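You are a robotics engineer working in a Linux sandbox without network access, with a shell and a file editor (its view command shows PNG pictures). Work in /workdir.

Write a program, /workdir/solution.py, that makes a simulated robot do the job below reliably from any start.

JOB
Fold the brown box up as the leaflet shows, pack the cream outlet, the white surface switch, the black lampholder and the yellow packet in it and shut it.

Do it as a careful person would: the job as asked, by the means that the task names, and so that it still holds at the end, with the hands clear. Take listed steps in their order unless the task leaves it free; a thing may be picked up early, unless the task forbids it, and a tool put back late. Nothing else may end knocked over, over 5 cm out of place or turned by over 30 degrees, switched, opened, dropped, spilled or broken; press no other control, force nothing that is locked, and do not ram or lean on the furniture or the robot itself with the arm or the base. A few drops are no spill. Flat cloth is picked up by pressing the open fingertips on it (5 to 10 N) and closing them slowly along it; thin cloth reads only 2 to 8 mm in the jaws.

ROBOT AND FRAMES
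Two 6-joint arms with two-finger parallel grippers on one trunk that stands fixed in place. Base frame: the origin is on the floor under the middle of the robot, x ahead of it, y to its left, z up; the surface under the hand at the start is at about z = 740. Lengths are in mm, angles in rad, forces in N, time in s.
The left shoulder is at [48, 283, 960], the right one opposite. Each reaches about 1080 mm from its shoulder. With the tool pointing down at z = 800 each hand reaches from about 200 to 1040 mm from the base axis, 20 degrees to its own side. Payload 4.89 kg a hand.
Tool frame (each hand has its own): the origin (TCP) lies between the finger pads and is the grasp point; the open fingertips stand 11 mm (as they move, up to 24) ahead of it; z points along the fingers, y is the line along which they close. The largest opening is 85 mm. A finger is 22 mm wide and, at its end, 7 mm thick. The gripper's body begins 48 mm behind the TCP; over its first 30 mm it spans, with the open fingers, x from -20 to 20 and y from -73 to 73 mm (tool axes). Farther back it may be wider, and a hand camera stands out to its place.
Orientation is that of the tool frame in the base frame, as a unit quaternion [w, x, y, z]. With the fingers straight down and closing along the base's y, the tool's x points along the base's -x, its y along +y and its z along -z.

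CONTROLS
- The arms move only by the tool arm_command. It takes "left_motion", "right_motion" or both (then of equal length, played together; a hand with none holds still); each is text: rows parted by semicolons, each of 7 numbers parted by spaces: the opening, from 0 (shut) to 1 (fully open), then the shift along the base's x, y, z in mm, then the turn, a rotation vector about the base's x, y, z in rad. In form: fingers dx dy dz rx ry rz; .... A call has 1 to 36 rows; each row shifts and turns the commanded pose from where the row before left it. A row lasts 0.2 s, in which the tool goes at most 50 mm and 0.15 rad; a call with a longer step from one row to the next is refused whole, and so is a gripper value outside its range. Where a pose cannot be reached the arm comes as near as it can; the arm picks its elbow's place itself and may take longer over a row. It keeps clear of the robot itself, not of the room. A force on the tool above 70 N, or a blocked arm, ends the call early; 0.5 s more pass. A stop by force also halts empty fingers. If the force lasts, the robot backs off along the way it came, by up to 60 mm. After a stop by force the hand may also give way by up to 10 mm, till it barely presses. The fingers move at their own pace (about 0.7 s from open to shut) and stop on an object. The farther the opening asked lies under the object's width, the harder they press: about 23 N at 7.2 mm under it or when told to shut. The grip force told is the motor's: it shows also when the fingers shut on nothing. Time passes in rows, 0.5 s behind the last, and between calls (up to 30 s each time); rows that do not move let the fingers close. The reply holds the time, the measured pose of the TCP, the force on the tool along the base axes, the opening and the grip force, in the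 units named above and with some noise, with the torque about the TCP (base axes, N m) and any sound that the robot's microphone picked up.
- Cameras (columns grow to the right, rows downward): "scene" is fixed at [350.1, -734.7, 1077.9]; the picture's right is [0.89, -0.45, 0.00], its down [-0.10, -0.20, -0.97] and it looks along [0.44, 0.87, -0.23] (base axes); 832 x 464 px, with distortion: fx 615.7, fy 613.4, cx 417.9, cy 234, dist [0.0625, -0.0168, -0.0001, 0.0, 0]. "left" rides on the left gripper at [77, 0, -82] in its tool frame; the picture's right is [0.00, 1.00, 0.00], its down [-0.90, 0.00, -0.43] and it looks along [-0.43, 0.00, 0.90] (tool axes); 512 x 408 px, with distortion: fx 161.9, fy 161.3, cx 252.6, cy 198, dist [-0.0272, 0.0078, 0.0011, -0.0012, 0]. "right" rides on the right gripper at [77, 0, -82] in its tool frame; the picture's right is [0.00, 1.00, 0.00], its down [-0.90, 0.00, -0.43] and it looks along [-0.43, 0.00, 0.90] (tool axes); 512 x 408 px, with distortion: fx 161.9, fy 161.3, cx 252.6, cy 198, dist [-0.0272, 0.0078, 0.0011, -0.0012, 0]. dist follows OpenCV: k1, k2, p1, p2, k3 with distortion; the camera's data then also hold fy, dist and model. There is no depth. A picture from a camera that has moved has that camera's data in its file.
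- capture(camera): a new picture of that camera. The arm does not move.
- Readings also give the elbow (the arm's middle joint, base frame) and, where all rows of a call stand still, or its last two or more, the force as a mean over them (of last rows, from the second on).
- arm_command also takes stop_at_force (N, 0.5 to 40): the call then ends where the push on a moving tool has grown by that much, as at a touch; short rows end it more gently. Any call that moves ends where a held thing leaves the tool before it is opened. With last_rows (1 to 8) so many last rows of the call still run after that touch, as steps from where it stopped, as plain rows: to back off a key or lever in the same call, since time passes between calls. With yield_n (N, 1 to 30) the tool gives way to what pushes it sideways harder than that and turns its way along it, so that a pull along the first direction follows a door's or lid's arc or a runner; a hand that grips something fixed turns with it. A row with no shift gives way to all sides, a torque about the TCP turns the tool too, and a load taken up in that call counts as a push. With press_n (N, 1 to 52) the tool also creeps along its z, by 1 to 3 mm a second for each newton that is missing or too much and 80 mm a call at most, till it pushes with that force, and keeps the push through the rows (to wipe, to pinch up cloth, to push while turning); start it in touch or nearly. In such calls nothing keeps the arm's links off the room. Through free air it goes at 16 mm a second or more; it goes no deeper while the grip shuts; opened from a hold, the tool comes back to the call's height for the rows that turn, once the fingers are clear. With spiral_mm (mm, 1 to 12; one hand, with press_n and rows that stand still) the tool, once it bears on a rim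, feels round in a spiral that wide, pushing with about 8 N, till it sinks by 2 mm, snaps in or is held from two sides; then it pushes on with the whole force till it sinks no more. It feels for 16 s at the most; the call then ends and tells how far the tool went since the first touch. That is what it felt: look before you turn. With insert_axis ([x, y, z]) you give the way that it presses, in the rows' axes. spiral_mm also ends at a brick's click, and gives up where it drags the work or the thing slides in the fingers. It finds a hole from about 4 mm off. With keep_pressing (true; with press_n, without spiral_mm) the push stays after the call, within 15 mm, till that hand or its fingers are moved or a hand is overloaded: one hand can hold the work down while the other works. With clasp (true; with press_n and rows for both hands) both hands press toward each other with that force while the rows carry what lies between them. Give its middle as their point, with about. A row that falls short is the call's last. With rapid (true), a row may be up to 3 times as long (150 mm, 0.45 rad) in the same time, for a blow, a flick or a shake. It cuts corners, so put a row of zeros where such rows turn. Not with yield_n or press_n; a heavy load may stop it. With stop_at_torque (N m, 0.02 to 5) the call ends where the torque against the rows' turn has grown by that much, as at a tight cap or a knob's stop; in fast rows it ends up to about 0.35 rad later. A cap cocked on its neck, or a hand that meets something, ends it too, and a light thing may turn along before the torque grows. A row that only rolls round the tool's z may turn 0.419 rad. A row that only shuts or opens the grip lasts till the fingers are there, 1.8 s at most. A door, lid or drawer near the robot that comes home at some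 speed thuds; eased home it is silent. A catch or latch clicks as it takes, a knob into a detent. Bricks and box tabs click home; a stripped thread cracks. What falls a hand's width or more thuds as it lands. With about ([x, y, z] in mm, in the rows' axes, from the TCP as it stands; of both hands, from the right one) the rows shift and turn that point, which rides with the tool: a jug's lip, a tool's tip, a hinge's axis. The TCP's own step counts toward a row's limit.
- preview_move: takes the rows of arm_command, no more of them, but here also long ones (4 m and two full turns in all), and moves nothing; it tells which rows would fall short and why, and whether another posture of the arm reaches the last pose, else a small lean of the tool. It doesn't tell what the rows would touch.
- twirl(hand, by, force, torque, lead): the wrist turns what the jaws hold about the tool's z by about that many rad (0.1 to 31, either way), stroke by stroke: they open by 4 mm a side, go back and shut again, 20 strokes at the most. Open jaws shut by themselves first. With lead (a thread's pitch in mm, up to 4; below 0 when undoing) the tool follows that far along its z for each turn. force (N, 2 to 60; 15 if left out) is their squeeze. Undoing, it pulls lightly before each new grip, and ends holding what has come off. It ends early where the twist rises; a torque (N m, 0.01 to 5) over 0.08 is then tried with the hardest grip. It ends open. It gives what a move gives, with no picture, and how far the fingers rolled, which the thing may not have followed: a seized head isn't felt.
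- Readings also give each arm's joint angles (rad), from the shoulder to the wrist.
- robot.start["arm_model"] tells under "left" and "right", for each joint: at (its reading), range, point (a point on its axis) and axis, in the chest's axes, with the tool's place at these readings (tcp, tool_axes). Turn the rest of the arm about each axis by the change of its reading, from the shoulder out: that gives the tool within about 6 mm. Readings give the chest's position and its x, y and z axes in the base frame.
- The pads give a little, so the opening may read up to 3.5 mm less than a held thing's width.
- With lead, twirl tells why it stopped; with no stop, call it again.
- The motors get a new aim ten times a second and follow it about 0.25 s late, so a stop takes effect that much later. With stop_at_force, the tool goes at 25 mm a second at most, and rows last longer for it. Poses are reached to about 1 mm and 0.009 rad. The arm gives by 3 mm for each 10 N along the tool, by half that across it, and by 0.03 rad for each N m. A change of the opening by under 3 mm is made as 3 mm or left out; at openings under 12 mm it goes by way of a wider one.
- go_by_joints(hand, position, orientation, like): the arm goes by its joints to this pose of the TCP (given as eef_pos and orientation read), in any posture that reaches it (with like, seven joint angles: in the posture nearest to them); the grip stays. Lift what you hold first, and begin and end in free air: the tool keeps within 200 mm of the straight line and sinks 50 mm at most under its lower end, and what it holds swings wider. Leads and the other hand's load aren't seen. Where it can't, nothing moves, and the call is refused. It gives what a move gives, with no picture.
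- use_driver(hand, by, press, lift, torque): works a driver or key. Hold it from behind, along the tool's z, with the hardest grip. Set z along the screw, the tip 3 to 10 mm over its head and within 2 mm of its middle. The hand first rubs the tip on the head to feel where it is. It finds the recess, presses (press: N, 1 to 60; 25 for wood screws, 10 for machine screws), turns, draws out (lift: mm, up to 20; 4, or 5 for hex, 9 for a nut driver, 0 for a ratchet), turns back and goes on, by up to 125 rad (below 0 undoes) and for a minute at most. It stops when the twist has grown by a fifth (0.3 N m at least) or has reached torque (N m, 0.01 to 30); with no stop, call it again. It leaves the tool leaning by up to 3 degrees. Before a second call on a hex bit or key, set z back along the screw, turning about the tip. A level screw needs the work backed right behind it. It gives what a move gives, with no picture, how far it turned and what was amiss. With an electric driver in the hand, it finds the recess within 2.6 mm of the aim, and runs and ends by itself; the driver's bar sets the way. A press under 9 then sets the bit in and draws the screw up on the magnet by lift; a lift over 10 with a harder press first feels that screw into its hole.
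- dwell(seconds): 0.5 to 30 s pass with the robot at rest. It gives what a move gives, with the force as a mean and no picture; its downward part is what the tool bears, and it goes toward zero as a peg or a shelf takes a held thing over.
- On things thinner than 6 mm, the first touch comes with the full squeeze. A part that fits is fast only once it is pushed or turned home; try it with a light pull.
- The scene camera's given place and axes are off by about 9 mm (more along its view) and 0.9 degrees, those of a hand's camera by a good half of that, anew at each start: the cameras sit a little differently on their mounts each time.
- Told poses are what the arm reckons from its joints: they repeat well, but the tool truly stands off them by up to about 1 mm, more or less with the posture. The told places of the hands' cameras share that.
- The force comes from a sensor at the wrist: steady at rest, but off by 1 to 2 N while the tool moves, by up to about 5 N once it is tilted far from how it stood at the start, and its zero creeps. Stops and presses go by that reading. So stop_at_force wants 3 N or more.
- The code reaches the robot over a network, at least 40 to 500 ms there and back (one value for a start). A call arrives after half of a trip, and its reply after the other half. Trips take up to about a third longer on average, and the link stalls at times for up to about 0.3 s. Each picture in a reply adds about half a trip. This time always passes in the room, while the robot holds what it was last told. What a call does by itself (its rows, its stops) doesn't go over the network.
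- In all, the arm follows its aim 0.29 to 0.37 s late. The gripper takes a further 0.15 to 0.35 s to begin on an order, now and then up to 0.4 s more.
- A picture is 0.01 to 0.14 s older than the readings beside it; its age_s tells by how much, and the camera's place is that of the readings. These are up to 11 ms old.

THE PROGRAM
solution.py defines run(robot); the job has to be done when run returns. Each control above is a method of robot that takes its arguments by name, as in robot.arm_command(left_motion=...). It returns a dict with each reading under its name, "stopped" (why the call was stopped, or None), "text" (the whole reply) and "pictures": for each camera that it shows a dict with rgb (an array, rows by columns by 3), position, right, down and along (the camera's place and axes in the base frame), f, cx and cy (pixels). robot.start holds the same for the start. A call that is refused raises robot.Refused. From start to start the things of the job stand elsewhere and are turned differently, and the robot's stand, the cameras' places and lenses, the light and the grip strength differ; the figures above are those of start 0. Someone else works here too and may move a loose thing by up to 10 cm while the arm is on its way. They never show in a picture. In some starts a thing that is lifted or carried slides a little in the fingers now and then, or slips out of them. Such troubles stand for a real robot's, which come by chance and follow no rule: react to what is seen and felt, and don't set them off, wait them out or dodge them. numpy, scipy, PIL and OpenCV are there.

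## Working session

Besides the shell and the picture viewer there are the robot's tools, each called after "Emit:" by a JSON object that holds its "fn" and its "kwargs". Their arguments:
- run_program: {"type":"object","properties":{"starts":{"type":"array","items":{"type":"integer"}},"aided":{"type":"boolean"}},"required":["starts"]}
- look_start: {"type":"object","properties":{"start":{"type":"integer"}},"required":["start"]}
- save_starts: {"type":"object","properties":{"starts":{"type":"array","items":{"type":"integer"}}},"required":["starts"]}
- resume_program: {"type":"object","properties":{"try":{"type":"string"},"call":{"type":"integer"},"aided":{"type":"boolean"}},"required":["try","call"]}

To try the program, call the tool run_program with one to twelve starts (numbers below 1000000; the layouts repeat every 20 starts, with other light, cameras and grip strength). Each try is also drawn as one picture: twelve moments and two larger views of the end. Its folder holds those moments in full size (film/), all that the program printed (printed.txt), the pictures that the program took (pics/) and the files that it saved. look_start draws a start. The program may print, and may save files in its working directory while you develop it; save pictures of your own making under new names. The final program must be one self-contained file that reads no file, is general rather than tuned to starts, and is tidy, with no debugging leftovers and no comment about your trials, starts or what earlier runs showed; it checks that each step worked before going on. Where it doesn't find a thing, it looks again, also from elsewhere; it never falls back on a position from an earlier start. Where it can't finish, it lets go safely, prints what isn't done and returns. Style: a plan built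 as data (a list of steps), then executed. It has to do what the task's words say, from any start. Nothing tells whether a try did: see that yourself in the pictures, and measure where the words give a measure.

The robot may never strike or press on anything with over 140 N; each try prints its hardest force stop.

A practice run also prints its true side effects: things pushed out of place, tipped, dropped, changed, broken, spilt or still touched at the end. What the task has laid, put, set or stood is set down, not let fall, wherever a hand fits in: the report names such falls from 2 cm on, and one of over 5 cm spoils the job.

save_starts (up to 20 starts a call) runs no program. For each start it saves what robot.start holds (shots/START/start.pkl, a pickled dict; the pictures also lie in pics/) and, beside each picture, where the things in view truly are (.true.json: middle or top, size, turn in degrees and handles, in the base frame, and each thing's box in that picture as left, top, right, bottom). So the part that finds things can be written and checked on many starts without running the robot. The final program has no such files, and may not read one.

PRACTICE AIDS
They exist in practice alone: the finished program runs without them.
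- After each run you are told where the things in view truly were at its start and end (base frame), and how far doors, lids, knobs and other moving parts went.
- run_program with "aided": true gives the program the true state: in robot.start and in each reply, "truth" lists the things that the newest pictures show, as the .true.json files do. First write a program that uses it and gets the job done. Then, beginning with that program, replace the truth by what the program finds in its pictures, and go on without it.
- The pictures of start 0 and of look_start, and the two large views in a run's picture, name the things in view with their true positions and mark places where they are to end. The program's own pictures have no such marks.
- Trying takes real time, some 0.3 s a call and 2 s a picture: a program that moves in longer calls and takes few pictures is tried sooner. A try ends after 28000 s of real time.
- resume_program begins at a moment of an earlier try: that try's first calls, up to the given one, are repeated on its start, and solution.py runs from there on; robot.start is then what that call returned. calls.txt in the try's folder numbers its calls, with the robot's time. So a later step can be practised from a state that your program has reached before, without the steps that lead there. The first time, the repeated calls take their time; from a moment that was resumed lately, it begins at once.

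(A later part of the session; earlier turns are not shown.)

```bash
cd /workdir; ls; wc src/*.py; cat dev/build.sh; cat dev/xb.sh
```

```text
dev
my
pics
runs
shots
solution.py
src
start0
  149   782  6171 src/a_model.py
  195  1378 10625 src/b_vision.py
   86   636  4575 src/c_items.py
  163   906  7649 src/d_arms.py
  139  1012  8064 src/e_room.py
  475  3018 22937 src/f_steps.py
  232  1332 11527 src/g_job.py
 1439  9064 71548 total
#!/bin/bash
# build.sh            -> final program
# build.sh dev [until] -> with hooks;  build.sh res TRY STEP [until] -> resume (prints the call number)
cd /workdir
cat src/*.py > solution.py
if [ "$1" = dev ]; then echo "DEV=dict(drop=${DROP:-0},cross=${CROSS:-0},catch=${CATCH:-0},until=${2:-99},first=${3:-0})" >> solution.py; cat dev/hook.py >> solution.py; fi
if [ "$1" = res ]; then d=$(ls -d runs/$2*); c=$(grep "^\[$3\] call" $d/trace.txt | awk '{print $3}'); echo "resume $d call $c"
  echo "DEV=dict(drop=${DROP:-0},cross=${CROSS:-0},catch=${CATCH:-0},first=$3,until=${4:-99},call=$c,state='/workdir/$d/state$3.pkl')" >> solution.py; cat dev/hook.py >> solution.py; fi
python -c "exec(open('solution.py').read())"
#!/bin/bash
# xb.sh TRY STEP CALL FILE : experiment FILE (defines exp(job, step)) from call CALL of TRY, with the job state of STEP
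cd /workdir; d=$(ls -d runs/$1*)
cat src/*.py > solution.py
echo "DEV=dict(first=$2,call=$3,state='/workdir/$d/state$2.pkl')" >> solution.py; cat dev/hook.py >> solution.py
cat >> solution.py <<EOT
def run(robot):
    S=Spy(robot); SPY.append(S); job=Job(S); job.survey()
    for h in HANDS: job.arms.aim[h]=job.arms.aim[h]._replace(width=float(np.clip(robot.start[h+'_grip_width'],0,85)) if robot.start[h+'_grip_width']>2 else 0)
    job.arms.sync(*HANDS); job.robot.capture(camera='scene'); p=S.place()
    if p is not None: job.keep(job.box|dict(zip(PLACE,p)))
    print('place',job.arms.place)
    try: exp(job,PLAN[$2])
    except Failed as e: print('failed',e)
EOT
cat $4 >> solution.py
python -c "exec(open('solution.py').read())"; echo resume $d call $3
```

```bash
cd /workdir; cat src/a_model.py src/b_vision.py
```

```text
"""Fold the brown mailer box, pack four things in it and shut it.

One hand pins the card to the table while the other folds. The card springs back, so each crease
is bent past its mark and held. The hand cameras measure the box before and after every step.

Lengths are in mm, angles in degrees. The box frame lies on the table under the middle of the
box's bottom, with x toward the lid and y to the left.
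"""
import re
from collections import namedtuple
from contextlib import suppress

import cv2
import numpy as np
from scipy.ndimage import distance_transform_edt, label, map_coordinates
from scipy.optimize import least_squares
from scipy.spatial.transform import Rotation

TABLE = 740.0
CARD = 2.7
BOARD, BOARD_TOP = np.array([95.0, 110.0]), 10.0
HANDS = ("left", "right")
SIDE = {"left": 1, "right": -1}
OTHER = {"left": "right", "right": "left"}


class Failed(Exception):
    """A step did not have its effect."""


def sin(angle):
    return np.sin(np.radians(angle))


def cos(angle):
    return np.cos(np.radians(angle))


def wrap(angle, period=360):
    return (angle + period / 2) % period - period / 2


def turn(vector):
    return Rotation.from_rotvec(np.radians(vector)).as_matrix()


def lay(points, place):
    """Takes xy points from a frame at place = (x, y, heading) to the base frame; both broadcast."""
    points, place = np.asarray(points, float), np.asarray(place, float)
    c, s = cos(place[..., 2]), sin(place[..., 2])
    return np.stack([place[..., 0] + c * points[..., 0] - s * points[..., 1],
                     place[..., 1] + s * points[..., 0] + c * points[..., 1]], -1)


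def grid(*axes):
    return np.stack(np.meshgrid(*axes, indexing="ij"), -1).reshape(-1, len(axes)).astype(float)


def at_height(xy, z):
    return np.concatenate([xy, np.broadcast_to(np.asarray(z, float), xy.shape[:-1])[..., None]], -1)


# ---------------------------------------------------------------------------------------- the box

Panel = namedtuple("Panel", "parent hinge out outline")


def both_halves(half):
    return half + [(x, -y) for x, y in reversed(half)]


def make_panels():
    """The flat blank: each panel's parent, the middle of its hinge, the way it extends, its outline."""
    panels = {
        "bottom": (None, (81.5, 0), (-1, 0), both_halves([(-81.7, 91.4), (81.5, 91.4)])),
        "front wall": ("bottom", (-81.7, 0), (-1, 0), both_halves([(-131, 92), (-81.7, 92)])),
        "wall top": ("front wall", (-131, 0), (-1, 0), both_halves([(-137.5, 88.6), (-131, 89.5)])),
        "inner wall": ("wall top", (-137.5, 0), (-1, 0), both_halves(
            [(-184.2, 33), (-187.1, 35), (-187.1, 66), (-184.2, 68), (-184.3, 85.8), (-137.5, 88.6)])),
        "back wall": (None, (81.5, 0), (1, 0), both_halves([(81.5, 92), (130.7, 92)])),
        "lid": ("back wall", (130.7, 0), (1, 0), both_halves([(130.7, 87.5), (283.6, 87.5)])),
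        "flap": ("lid", (283.6, 0), (1, 0), both_halves([(283.6, 82.4), (324.8, 70.6)])),
    }
    for hand, s in SIDE.items():
        for name, parent, hinge, out, outline in [
            ("side", "bottom", (0, 91.4), (0, 1), [(-79, 91.4), (-79, 140.2), (79, 140.2), (79, 91.4)]),
            ("front ear", hand + " side", (-78.3, 116), (-1, 0),
             [(-78.3, 94), (-137.8, 94), (-138.1, 128.5), (-117.6, 138.7), (-78.3, 138.3)]),
            ("back ear", hand + " side", (78.3, 116), (1, 0),
             [(78.3, 94), (78.3, 138.2), (114.8, 138.7), (134.9, 128.6), (135, 94)]),
            ("wing", "lid", (210, 87.5), (0, 1), [(137, 87.5), (140.7, 98.4), (151, 109.9), (168.5, 120.9),
                                                 (182.8, 128), (261.7, 128), (277.6, 87.5)]),
        ]:
            panels[f"{hand} {name}"] = (parent, (hinge[0], s * hinge[1]), (out[0], s * out[1]),
                                        [(x, s * y) for x, y in outline][::s])
    return {name: Panel(p[0], *(np.array(v, float) for v in p[1:])) for name, p in panels.items()}


def edge_samples(outline):
    """Points along a clockwise outline, with their outward normals."""
    points, normals = [], []
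    for a, b in zip(outline, np.roll(outline, -1, 0)):
        length = np.linalg.norm(b - a)
        for d in np.arange(4, length - 3.9, 4):
            points.append(a + (b - a) * d / length)
            normals.append(np.array([a[1] - b[1], b[0] - a[0]]) / length)
    return np.array(points), np.array(normals)


PANELS = make_panels()
EDGES = {name: edge_samples(panel.outline) for name, panel in PANELS.items()}
PLACE = ("x", "y", "heading")


def panel_frames(box):
    """For a box (a dict of its place and its hinge angles): each panel's rotation and shift."""
    frames = {None: (turn([0, 0, box["heading"]]), np.array([box["x"], box["y"], TABLE]))}
    for name, panel in PANELS.items():
        rotation, shift = frames[panel.parent]
        fold = turn(np.array([panel.out[1], -panel.out[0], 0]) * box.get(name, 0))
        pivot = np.array([*panel.hinge, CARD / 2])
        frames[name] = (rotation @ fold, shift + rotation @ (pivot - fold @ pivot))
    return frames


def on_panel(frame, xy, z=CARD / 2):
    return at_height(xy, z) @ frame[0].T + frame[1]


def rim_points(box):
    """Points along the panels' edges, in the box frame."""
    frames = panel_frames({**box, "x": 0, "y": 0, "heading": 0})
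    return np.vstack([on_panel(frames[name], points[::4]) for name, (points, _) in EDGES.items()])


def box_points(box):
    """Points on the card and points on the table round it, in the box frame."""
    frames = panel_frames({**box, "x": 0, "y": 0, "heading": 0})
    card = np.vstack([on_panel(frames[name], (points - 3 * normals)[::4])
                      for name, (points, normals) in EDGES.items()])
    ring = grid(np.arange(-220, 360, 16), np.arange(-176, 177, 16))
    hulls = [cv2.convexHull(on_panel(frames[name], panel.outline)[:, :2].astype(np.float32))
             for name, panel in PANELS.items()]
    gap = np.array([-max(cv2.pointPolygonTest(hull, tuple(p), True) for hull in hulls) for p in ring])
    return card, at_height(ring[(gap > 8) & (gap < 28)], TABLE)


def place_of(box):
    return np.array([box[name] for name in PLACE], float)


# ----------------------------------------------------------------------------------------- seeing

# How far off a hand camera may be: its shift and turn on the hand, its zoom in %, its arm's shift in x and y.
MOUNT_SPREAD = [8, 8, 12, 1, 1, 1, 0.5, 1, 1]


class View:
    """A hand camera's picture. Colours are taken relative to the green table top, which cancels
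    the light and the camera's cast. mount is that camera's correction."""

    def __init__(self, hand, picture, mount):
        self.hand, self.picture, self.mount = hand, picture, mount
        self.eye = np.array(picture["position"], float)
        self.axes = np.array([picture["right"], picture["down"], picture["along"]], float).T
        self.size = picture["rgb"].shape[:2]
        rgb = cv2.GaussianBlur(picture["rgb"].astype(np.float32), (0, 0), 0.7) + 4
        rgb /= self.table_colour(rgb)
        self.light = np.log(rgb[..., 1])
        self.red = np.log(rgb[..., 0]) - self.light
        self.blue = np.log(rgb[..., 2]) - self.light
        self.warm = rgb @ np.float32([0.7, 0.4, -1.1])
        self.table = (self.red < 0.05) & (abs(self.blue + 0.02) < 0.09) & (self.light > -1.0)
        self.card = (self.red > 0.19) & (self.red < 0.5) & (self.blue < -0.09) & (self.blue > -1.15 * self.red)
        self.bare = self.table | (self.blue > 0.05) & (self.light > -0.7)
        self.dark = (self.light < 0) & ~self.table & ~self.card
        self.cover = np.where(self.card, 1.0, -1.0 * (self.table | (self.light > -0.3)))

    @staticmethod
    def table_colour(rgb):
        log = np.log(rgb[::2, ::2].reshape(-1, 3))
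        log = log[(log[:, 1] > np.log(55)) & (log.max(1) < np.log(250)) & (abs(log[:, 2] - log[:, 0]) < 0.4)]
        green = log[:, 1] - 0.75 * log[:, 0] - 0.25 * log[:, 2]
        return np.exp(np.median(log[green > np.percentile(green, 97) - 0.05], 0))

    def camera(self, mount):
        mount = self.mount if mount is None else mount
        focus = np.array([self.picture["f"], self.picture["fy"]]) * (1 + mount[6] / 100)
        return self.eye + self.axes @ mount[:3] + (*mount[7:], 0), self.axes @ turn(mount[3:6]), focus

    def project(self, points, mount=None):
        eye, axes, focus = self.camera(mount)
        local = (points - eye) @ axes
        x, y = (np.clip(local[..., i] / np.maximum(local[..., 2], 5), -8, 8) for i in (0, 1))
        k1, k2, p1, p2, k3 = self.picture["dist"]
        r2 = np.minimum(x * x + y * y, 4.5)
        k = 1 + r2 * (k1 + r2 * (k2 + r2 * k3))
        bent = np.stack([x * k + 2 * p1 * x * y + p2 * (r2 + 2 * x * x),
                         y * k + 2 * p2 * x * y + p1 * (r2 + 2 * y * y)], -1)
        return bent * focus + (self.picture["cx"], self.picture["cy"])

    def back_project(self, pixels, z):
        eye, axes, focus = self.camera(None)
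        matrix = np.array([[focus[0], 0, self.picture["cx"]], [0, focus[1], self.picture["cy"]], [0, 0, 1]])
        rays = cv2.undistortPoints(np.array(pixels, float).reshape(-1, 1, 2), matrix,
                                   np.array(self.picture["dist"], float))[:, 0]
        rays = at_height(rays, 1) @ axes.T
        return eye[:2] + rays[:, :2] * (z - eye[2]) / np.minimum(rays[:, 2:], -0.05)

    @staticmethod
    def read(image, pixels, order=0):
        return map_coordinates(image.astype(np.float32), [pixels[..., 1], pixels[..., 0]], order=order)

    def silhouette(self, box):
        mask = np.zeros(self.size, np.uint8)
        frames = panel_frames(box)
        for name, panel in PANELS.items():
            corners = panel.outline
            ends = np.roll(corners, -1, 0)
            outline = np.linspace(corners, ends, 8, endpoint=False, axis=1).reshape(-1, 2)
            for z in (0, CARD / 2, CARD):
                pixels = self.project(on_panel(frames[name], outline, z))
                cv2.fillPoly(mask, [np.round(pixels * 8).astype(np.int32)], 1, shift=3)
        return mask

    def find_edges(self, box, reach):
        """Where the box's outline shows against table or floor, within reach pixels of where it is due."""
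        frames, mask = panel_frames(box), self.silhouette(box)
        steps = np.arange(-reach - 4, reach + 4.1, 0.5)
        found = []
        for name, (points, normals) in EDGES.items():
            low, high, ahead, along = (self.project(on_panel(frames[name], xy, z)) for xy, z in [
                (points, 0), (points, CARD), (points + normals, 0), (points + normals[:, ::-1] * (1, -1), 0)])
            across = (along - low)[:, ::-1] * (1, -1)
            scale = np.linalg.norm(across, axis=1) + 1e-9
            across /= scale[:, None]
            facing = np.sum((ahead - low) * across, 1)
            across *= np.sign(facing)[:, None]
            upper = np.sum((high - low) * across, 1) > 0
            due = np.where(upper[:, None], high, low)
            line = due[:, None] + across[:, None] * steps[:, None]
            good = (abs(facing) > 0.12 * scale) & (scale > 0.2)
            good &= (self.read(mask, due + 2.5 * across) + self.read(mask, due + 5 * across)) == 0
            good &= np.all((line[:, [0, -1]] > 1) & (line[:, [0, -1]] < np.array(self.size[::-1]) - 2), (1, 2))
            warm, card, bare = self.read(self.warm, line, 1), self.read(self.card, line), self.read(self.bare, line)
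            for i in np.flatnonzero(good):
                fall = (warm[i, 5:-11] - warm[i, 11:-5]) * card[i, 3:-13] * bare[i, 15:-1]
                k = 8 + np.argmax(fall / (1 + 0.03 * abs(steps[8:-8])))
                if fall[k - 8] > 0.07:
                    slope = np.maximum(warm[i, k - 5:k + 4] - warm[i, k - 3:k + 6], 0) ** 2
                    edge = due[i] + across[i] * (slope @ steps[k - 4:k + 5] / slope.sum())
                    found.append((name, [*points[i], CARD * upper[i], *edge, *across[i]]))
        return {name: np.array([row for n, row in found if n == name]) for name in {n for n, _ in found}}


def fit_box(views, box, spread, reaches=(9, 4, 2), calibrate=False):
    """Fits the entries of box named in spread (each with its expected error) to the outlines in the
    views, and with calibrate the cameras' mounts too. Returns the box, each entry's remaining error
    and the number of outline points that agree."""
    names = list(spread)
    mounts = {view.hand: view.mount for view in views} if calibrate else {}
    start = np.concatenate([[box.get(name, 0) for name in names], [0], *mounts.values()])
    prior = np.concatenate([list(spread.values()), [0.3], MOUNT_SPREAD * len(mounts)])

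    def unpack(x):
        return {**box, **dict(zip(names, x))}, dict(zip(mounts, x[len(names) + 1:].reshape(-1, len(MOUNT_SPREAD))))

    def misfit(x):
        trial, trial_mounts = unpack(x)
        frames = panel_frames(trial)
        errors = [(x - start) / prior * 0.6]
        for view, seen, rows in edges:
            points = np.vstack([on_panel(frames[name], r[:, :2], r[:, 2]) for name, r in seen.items()])
            pixels = view.project(points, trial_mounts.get(view.hand))
            off = np.sum((rows[:, 3:5] - pixels) * rows[:, 5:], 1) - x[len(names)]
            errors.append(np.sign(off) * soft * np.sqrt(np.log1p((off / soft) ** 2)))
        return np.concatenate(errors)

    x = start
    for reach in reaches:
        edges = [(view, view.find_edges(unpack(x)[0], reach)) for view in views]
        edges = [(view, seen, np.vstack(list(seen.values()))) for view, seen in edges if seen]
        soft = reach / 3
        result = least_squares(misfit, x, x_scale=prior, max_nfev=15)
        x = result.x
        for hand, mount in unpack(x)[1].items():
            mounts[hand][:] = mount
    error = np.sqrt(np.diag(np.linalg.inv(result.jac.T @ result.jac + np.diag(1e-3 / prior ** 2))))
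    return unpack(x)[0], dict(zip(names, error)), int(np.sum(abs(result.fun[len(x):]) < 0.75))


def search(views, pattern, colour, start, shift, swing):
    """The place, within shift and swing of start, where colour(view) is high at the pattern's first
    points and low at its second. Returns the match (2 is perfect) and the place."""
    best = np.array(start, float)
    for step, blur in ((20, 4), (7, 2), (3, 1)):
        shifts, swings = (np.arange(-np.ceil(r / s), np.ceil(r / s) + 1) * s
                          for r, s in ((shift, step), (swing, step / 2.5)))
        places = best + grid(shifts, shifts, swings)
        score = np.zeros(len(places))
        for view in views:
            image = cv2.GaussianBlur(colour(view).astype(np.float32), (0, 0), blur)
            for points, sign in zip(pattern, (1, -1)):
                points = points[::step // 7 + 1]
                pixels = view.project(at_height(lay(points[:, :2], places[:, None]), points[:, 2]))
                score += sign * view.read(image, pixels).mean(1)
        best, shift, swing = places[np.argmax(score)], step, step / 2.5
    return score.max() / len(views), best


def search_box(views, box, starts, shift, swing):
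    pattern = box_points(box)
    found = [search(views, pattern, lambda view: view.cover, start, shift, swing) for start in starts]
    x, y, heading = max(found, key=lambda match: match[0])[1]
    return {**box, "x": x, "y": y, "heading": wrap(heading)}


def best_angles(views, box, names):
    """The box with the named hinges set so that its silhouette holds most card and least else.
    Between shapes that look alike, the one nearest to the given box wins."""
    def merit(shape):
        cover = sum(view.cover[view.silhouette(shape) > 0].sum() for view in views)
        return cover - 2 * sum(abs(shape[name] - box[name]) for name in names)

    choices = [[box[name], *range(0, 101, 10 * len(names))] for name in names]
    return max(({**box, **dict(zip(names, angles))} for angles in grid(*choices)), key=merit)


def conflict(views, box):
    """The share of the box's silhouette that shows bare table."""
    masks = [cv2.erode(view.silhouette(box), np.ones((3, 3), np.uint8)) > 0 for view in views]
    table, card = (sum(getattr(view, name)[mask].sum() for view, mask in zip(views, masks))
                   for name in ("table", "card"))
    return (table + 1) / (table + card + 1)


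def find_board(views):
    """The place of the dark board that the things lie on."""
    points = grid(np.arange(-110, 111, 10), np.arange(-125, 126, 10))
    beyond = np.max(abs(points) - BOARD, 1)
    pattern = [at_height(points[(beyond > low) & (beyond < high)], TABLE + BOARD_TOP)
               for low, high in ((-20, -2), (2, 20))]
    return search(views, pattern, lambda view: 1.0 * view.dark - view.table - view.card,
                  (600, -130, 0), 260, 90)
```

```bash
cd /workdir; cat src/c_items.py src/d_arms.py
```

```text
# ------------------------------------------------------------------------------ the things to pack

# rings: half length, half width, height and roundness of the foot and the top of what the masks show.
# width, length: its size where it is gripped. squeeze: how much less the jaws are told. grasp: the fingertips'
# height above its foot. slot: its place in the box. period: the turn after which it looks the same.
Item = namedtuple("Item", "name masks rings width length squeeze grasp slot period", defaults=(180,))


def pale(view):
    tint = ((view.red > 0.06) | (view.picture["rgb"][..., 0] > 230)) & (view.blue > -0.25)
    return [tint & (view.light - 4 * np.maximum(view.red - 0.19, 0) > level) for level in (-0.15, 0.05, 0.2)]


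def yellow(view):
    hue = (view.blue + view.red < -0.1) & (view.light > -0.7)
    glare = (cv2.dilate(np.uint8(hue), np.ones((15, 15))) > 0) & (view.light > 0.3) & ~view.card
    return [hue, hue | glare]


def brass(view):
    """The black lampholder hardly shows on the dark board, but the contact in its middle does.
    Where that glints it looks larger, so its brightest part is tried as well."""
    warm = (view.red - view.blue > 0.45) & (view.light > -0.9)
    patches = label(warm | ~view.dark)[0]
    spots = warm & (np.bincount(patches.ravel())[patches] < 250)
    return [spots, spots & (view.light > cv2.dilate(view.light, np.ones((9, 9))) - 0.6)]


ITEMS = [
    Item("cream outlet", pale, [(38, 28, 0, 0.4), (37, 27, 30, 0.4)], 56, 76, 8, 14, (-24, 32)),
    Item("white surface switch", pale, [(31, 21, 0, 0.4), (30, 20, 25, 0.4)], 42, 62, 8, 12, (-28, -40)),
    Item("black lampholder", brass, [(4, 4, 14, 1), (4, 4, 15, 1)], 35, 35, 8, 14, (46, 30), 1),
    Item("yellow packet", yellow, [(28.5, 20.5, 0, 0.05), (28.5, 20.5, 22, 0.05)], 40, 56, 3, 9, (40, -38)),
]
ROUND = np.column_stack([cos(np.arange(7.5, 360, 15)), sin(np.arange(7.5, 360, 15))])


def on_its_side(item):
    """An oblong thing as it is when it stands or leans on its long side. It is then gripped by its ends."""
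    (a, b, _, roundness), (_, _, height, _) = item.rings
    return item._replace(rings=[(b + 5, a + 1, 0, roundness), (height / 2 - 1, a - 1, 2 * b, roundness)],
                         width=item.length, length=height, grasp=2 * b - 18)


def fit_item(view, item, outline, floor):
    """Lays the thing's shape into an outline in the picture, from which its shaded sides may be
    missing. Returns the misfit in mm and the place."""
    shape = np.array([at_height(np.sign(ROUND) * abs(ROUND) ** roundness * (a, b), TABLE + floor + z)
                      for a, b, z, roundness in item.rings])
    extent = (outline @ ROUND.T).max(0) + 0.3
    middle = view.back_project(outline.mean(0), shape[-1, 0, 2])[0]
    scale = np.linalg.norm(view.eye - (*middle, shape[-1, 0, 2])) / view.picture["f"]

    def misfit(x):
        foot, top = (view.project(at_height(lay(shape[..., :2], x), shape[..., 2])) @ ROUND.T).max(1)
        return (np.clip(extent, top, np.maximum(foot, top)) - extent) * scale

    best = min((least_squares(misfit, [*middle, heading], max_nfev=12) for heading in range(5, item.period + 5, 60)),
               key=lambda result: result.cost)
    return np.sqrt(np.mean(best.fun ** 2)), best.x


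def outlines(view, item):
    for mask in item.masks(view):
        mask = cv2.morphologyEx(np.uint8(mask), cv2.MORPH_OPEN, np.ones((3, 3)))
        for contour in cv2.findContours(mask, cv2.RETR_EXTERNAL, cv2.CHAIN_APPROX_NONE)[0]:
            yield cv2.convexHull(contour)[:, 0].astype(float)


def spot_item(view, item, near, within):
    """The pose, in the base frame, to grasp the thing in, or None if the view does not show it."""
    best, grasp = 2.2, None
    for outline in outlines(view, item):
        flat = view.back_project(outline, TABLE + 30)
        size = cv2.contourArea(np.float32(flat)) / (4 * np.prod(item.rings[0][:2]))
        if not 0.19 < size < 2.2 or np.linalg.norm(flat.mean(0) - near) > within + 30:
            continue
        around = view.project(at_height(flat.mean(0) + ROUND * (item.width / 2 + 24), TABLE + BOARD_TOP))
        dark, card = (view.read(kind, around).mean() for kind in (view.dark, view.card))
        for floor in {BOARD_TOP if dark > share else CARD * card for share in (0.15, 0.35)}:
            misfit, (x, y, heading) = fit_item(view, item, outline, floor)
            if misfit < best and np.hypot(x - near[0], y - near[1]) < within:
                best, grasp = misfit, Pose(x, y, floor + item.grasp, wrap(heading, item.period))
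    return grasp


# ----------------------------------------------------------------------------------------- moving

# The point between the fingertips, z above the table. With roll 0 the jaws close along y and the
# camera is on the -x side; lean is the angle by which the wrist stands off toward x and y.
Pose = namedtuple("Pose", "x y z roll lean_x lean_y width", defaults=(0, 0, 0, 0))

DOWN = np.diag([-1.0, 1.0, -1.0])
ARM_BASE = {hand: np.array([60.0, 420.0 * s]) for hand, s in SIDE.items()}
SHOULDER, WRIST = 220.0, 266.0
OPEN = 85.0
HOVER, TRAVEL, HIGH = 80.0, 130.0, 334.0


def tool_axes(pose):
    return turn([-pose.lean_y, pose.lean_x, 0]) @ turn([0, 0, pose.roll]) @ DOWN


def tip_ahead(width):
    return np.interp(width, [0, 13, 26, 42, 51, 68, 85], [24, 24.3, 23.8, 22.2, 20.7, 16.8, 10.9])


def tcp(pose):
    return np.array([pose.x, pose.y, TABLE + pose.z]) - tool_axes(pose)[:, 2] * tip_ahead(pose.width)


def wrist_reach(z):
    """How far from its arm's base a wrist can be at this height above the table."""
    return np.hypot(np.sqrt(780 ** 2 - (z - SHOULDER) ** 2) + 100, 127) - 8


def shifted(pose, place):
    x, y = lay(pose[:2], place)
    lean_x, lean_y = lay(pose[4:6], (0, 0, place[2]))
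    return Pose(x, y, pose.z, pose.roll + place[2], lean_x, lean_y, pose.width)


class Arms:
    """Moves the hands through poses that are given in the frame at self.place."""

    def __init__(self, robot):
        self.robot, self.reading, self.place = robot, robot.start, np.zeros(3)
        self.aim = {hand: Pose(0, 0, 0, width=OPEN) for hand in HANDS}
        self.sync(*HANDS)

    def measured(self, hand):
        aim = self.aim[hand]
        axes = Rotation.from_quat(np.roll(self.reading[hand + "_orientation"], -1)).as_matrix()
        slant = np.linalg.norm(axes[:2, 2]) + 1e-9
        lean = -axes[:2, 2] / slant * np.degrees(np.arctan2(slant, -axes[2, 2]))
        upright = turn([lean[1], -lean[0], 0]) @ axes @ DOWN
        roll = aim.roll + wrap(np.degrees(np.arctan2(upright[1, 0], upright[0, 0])) - aim.roll)
        tip = self.reading[hand + "_eef_pos"] + axes[:, 2] * tip_ahead(aim.width) - (0, 0, TABLE)
        return Pose(*tip, roll, *lean, aim.width)

    def sync(self, *hands):
        self.aim.update({hand: self.measured(hand) for hand in hands})

    def from_base(self, pose):
        return shifted(pose, (*lay(-self.place[:2], (0, 0, -self.place[2])), -self.place[2]))

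    def at(self, hand, **changes):
        return self.from_base(self.measured(hand))._replace(**changes)

    def force(self, hand):
        return turn([0, 0, -self.place[2]]) @ self.reading[hand + "_ft_force"]

    def in_base(self, hand, pose):
        """The pose in the base frame, leaning toward the arm's base if it is out of reach upright."""
        pose = shifted(pose, self.place)
        wrist = pose[:3] - tool_axes(pose)[:, 2] * WRIST
        back = ARM_BASE[hand] - wrist[:2]
        excess = np.clip(np.linalg.norm(back) - wrist_reach(wrist[2]), 0, 150)
        lean = pose[4:6] + back / np.linalg.norm(back) * np.degrees(np.arcsin(excess / WRIST))
        return pose._replace(lean_x=lean[0], lean_y=lean[1])

    def fill_in(self, hands, goals, step, swing):
        """The poses, one for each hand and row, on straight lines from the present aims through the goals."""
        way = [[self.aim[hand] for hand in hands]]
        for goal in goals:
            start = [a._replace(width=b.width) for a, b in zip(way[-1], goal)]
            count = max(max(np.linalg.norm(tcp(b) - tcp(a)) / step, np.linalg.norm(np.subtract(b, a)[3:6]) / swing)
                        for a, b in zip(start, goal))
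            line = np.linspace(start, goal, int(count) + 2)[int(start == way[-1]):]
            way += [[Pose(*pose) for pose in poses] for poses in line]
        return way[1:]

    def row(self, hand, pose):
        before, self.aim[hand] = self.aim[hand], pose
        twist = Rotation.from_matrix(tool_axes(pose) @ tool_axes(before).T).as_rotvec()
        return " ".join(f"{v:.5f}" for v in [pose.width / OPEN, *(tcp(pose) - tcp(before)), *twist])

    def move(self, paths, step, swing=7.5, still=0, carrying=False, **options):
        """Runs each hand's list of poses, step mm and swing degrees a row, and then still rows of rest.
        Returns whether it was ended by a touch that was asked for, or by the loss of what is carried."""
        goals = [[self.in_base(hand, pose) for hand, pose in zip(paths, poses)] for poses in zip(*paths.values())]
        way = self.fill_in(paths, goals + goals[-1:] * still, step, swing)
        while way:
            part, way = way[:36], way[36:]
            motion = {hand + "_motion": ";".join(self.row(hand, poses[i]) for poses in part)
                      for i, hand in enumerate(paths)}
            self.reading = self.robot.arm_command(**motion, **options)
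            stop = "an arm would meet the robot" if "would meet" in self.reading["text"] else self.reading["stopped"]
            if stop or "press_n" in options:
                self.sync(*paths)
            if stop and ("as was asked" in stop or carrying and "left the tool" in stop):
                return True
            if stop and "left the tool" not in stop:
                raise Failed(stop)
            if stop:
                row = int(re.search(r"row (\d+)", stop)[1])
                way = self.fill_in(paths, part[min(row, len(part) - 1):] + way, step, swing)
        return False

    def is_at(self, hand, goal, tolerance):
        now, goal = self.measured(hand), self.in_base(hand, goal)
        return np.max(np.abs(np.subtract(now, goal))) < tolerance

    def travel(self, step=44, **goals):
        """Takes one hand or both through free air, each to one pose."""
        for tolerance in (1.5, 3, 3):
            if all(self.is_at(hand, goal, tolerance) for hand, goal in goals.items()):
                return
            self.sync(*goals)
            self.move({hand: [goal] for hand, goal in goals.items()}, step, still=1)
        if not all(self.is_at(hand, goal, 6) for hand, goal in goals.items()):
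            raise Failed("a hand does not get to its place")

    def go(self, hand, *poses, step=44):
        for pose in poses:
            self.travel(step, **{hand: pose})

    def push(self, hand, *poses, step=8, **options):
        """Follows the poses whatever the card does."""
        return self.move({hand: poses}, step, **options)

    def touch(self, hand, pose, force=4, step=2):
        """Goes toward the pose until the hand meets something. Returns whether it did."""
        return self.push(hand, pose, step=step, stop_at_force=force)

    def grip(self, hand, width):
        self.sync(hand)
        self.push(hand, self.at(hand, width=width), step=20, still=5)
        return self.reading[hand + "_grip_width"]

    def let_go(self, hand):
        """Opens the jaws if they are shut on something."""
        width = self.reading[hand + "_grip_width"]
        if self.aim[hand].width < min(width - 1.2, 25):
            self.grip(hand, min(width + 14, OPEN))

    def press(self, hand, pose, force, **options):
        """Comes down on a surface at the pose and bears on it."""
        self.sync(hand)
        if self.touch(hand, pose._replace(z=pose.z + 10), 8, 5):
            raise Failed("the hand meets something above its place")
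        if not self.touch(hand, pose._replace(z=pose.z - 7), 5):
            raise Failed("the hand finds nothing to press on")
        self.push(hand, self.at(hand), still=5, press_n=force, insert_axis=[0, 0, -1], **options)

    def wait(self, seconds):
        self.reading = self.robot.dwell(seconds=seconds)
```

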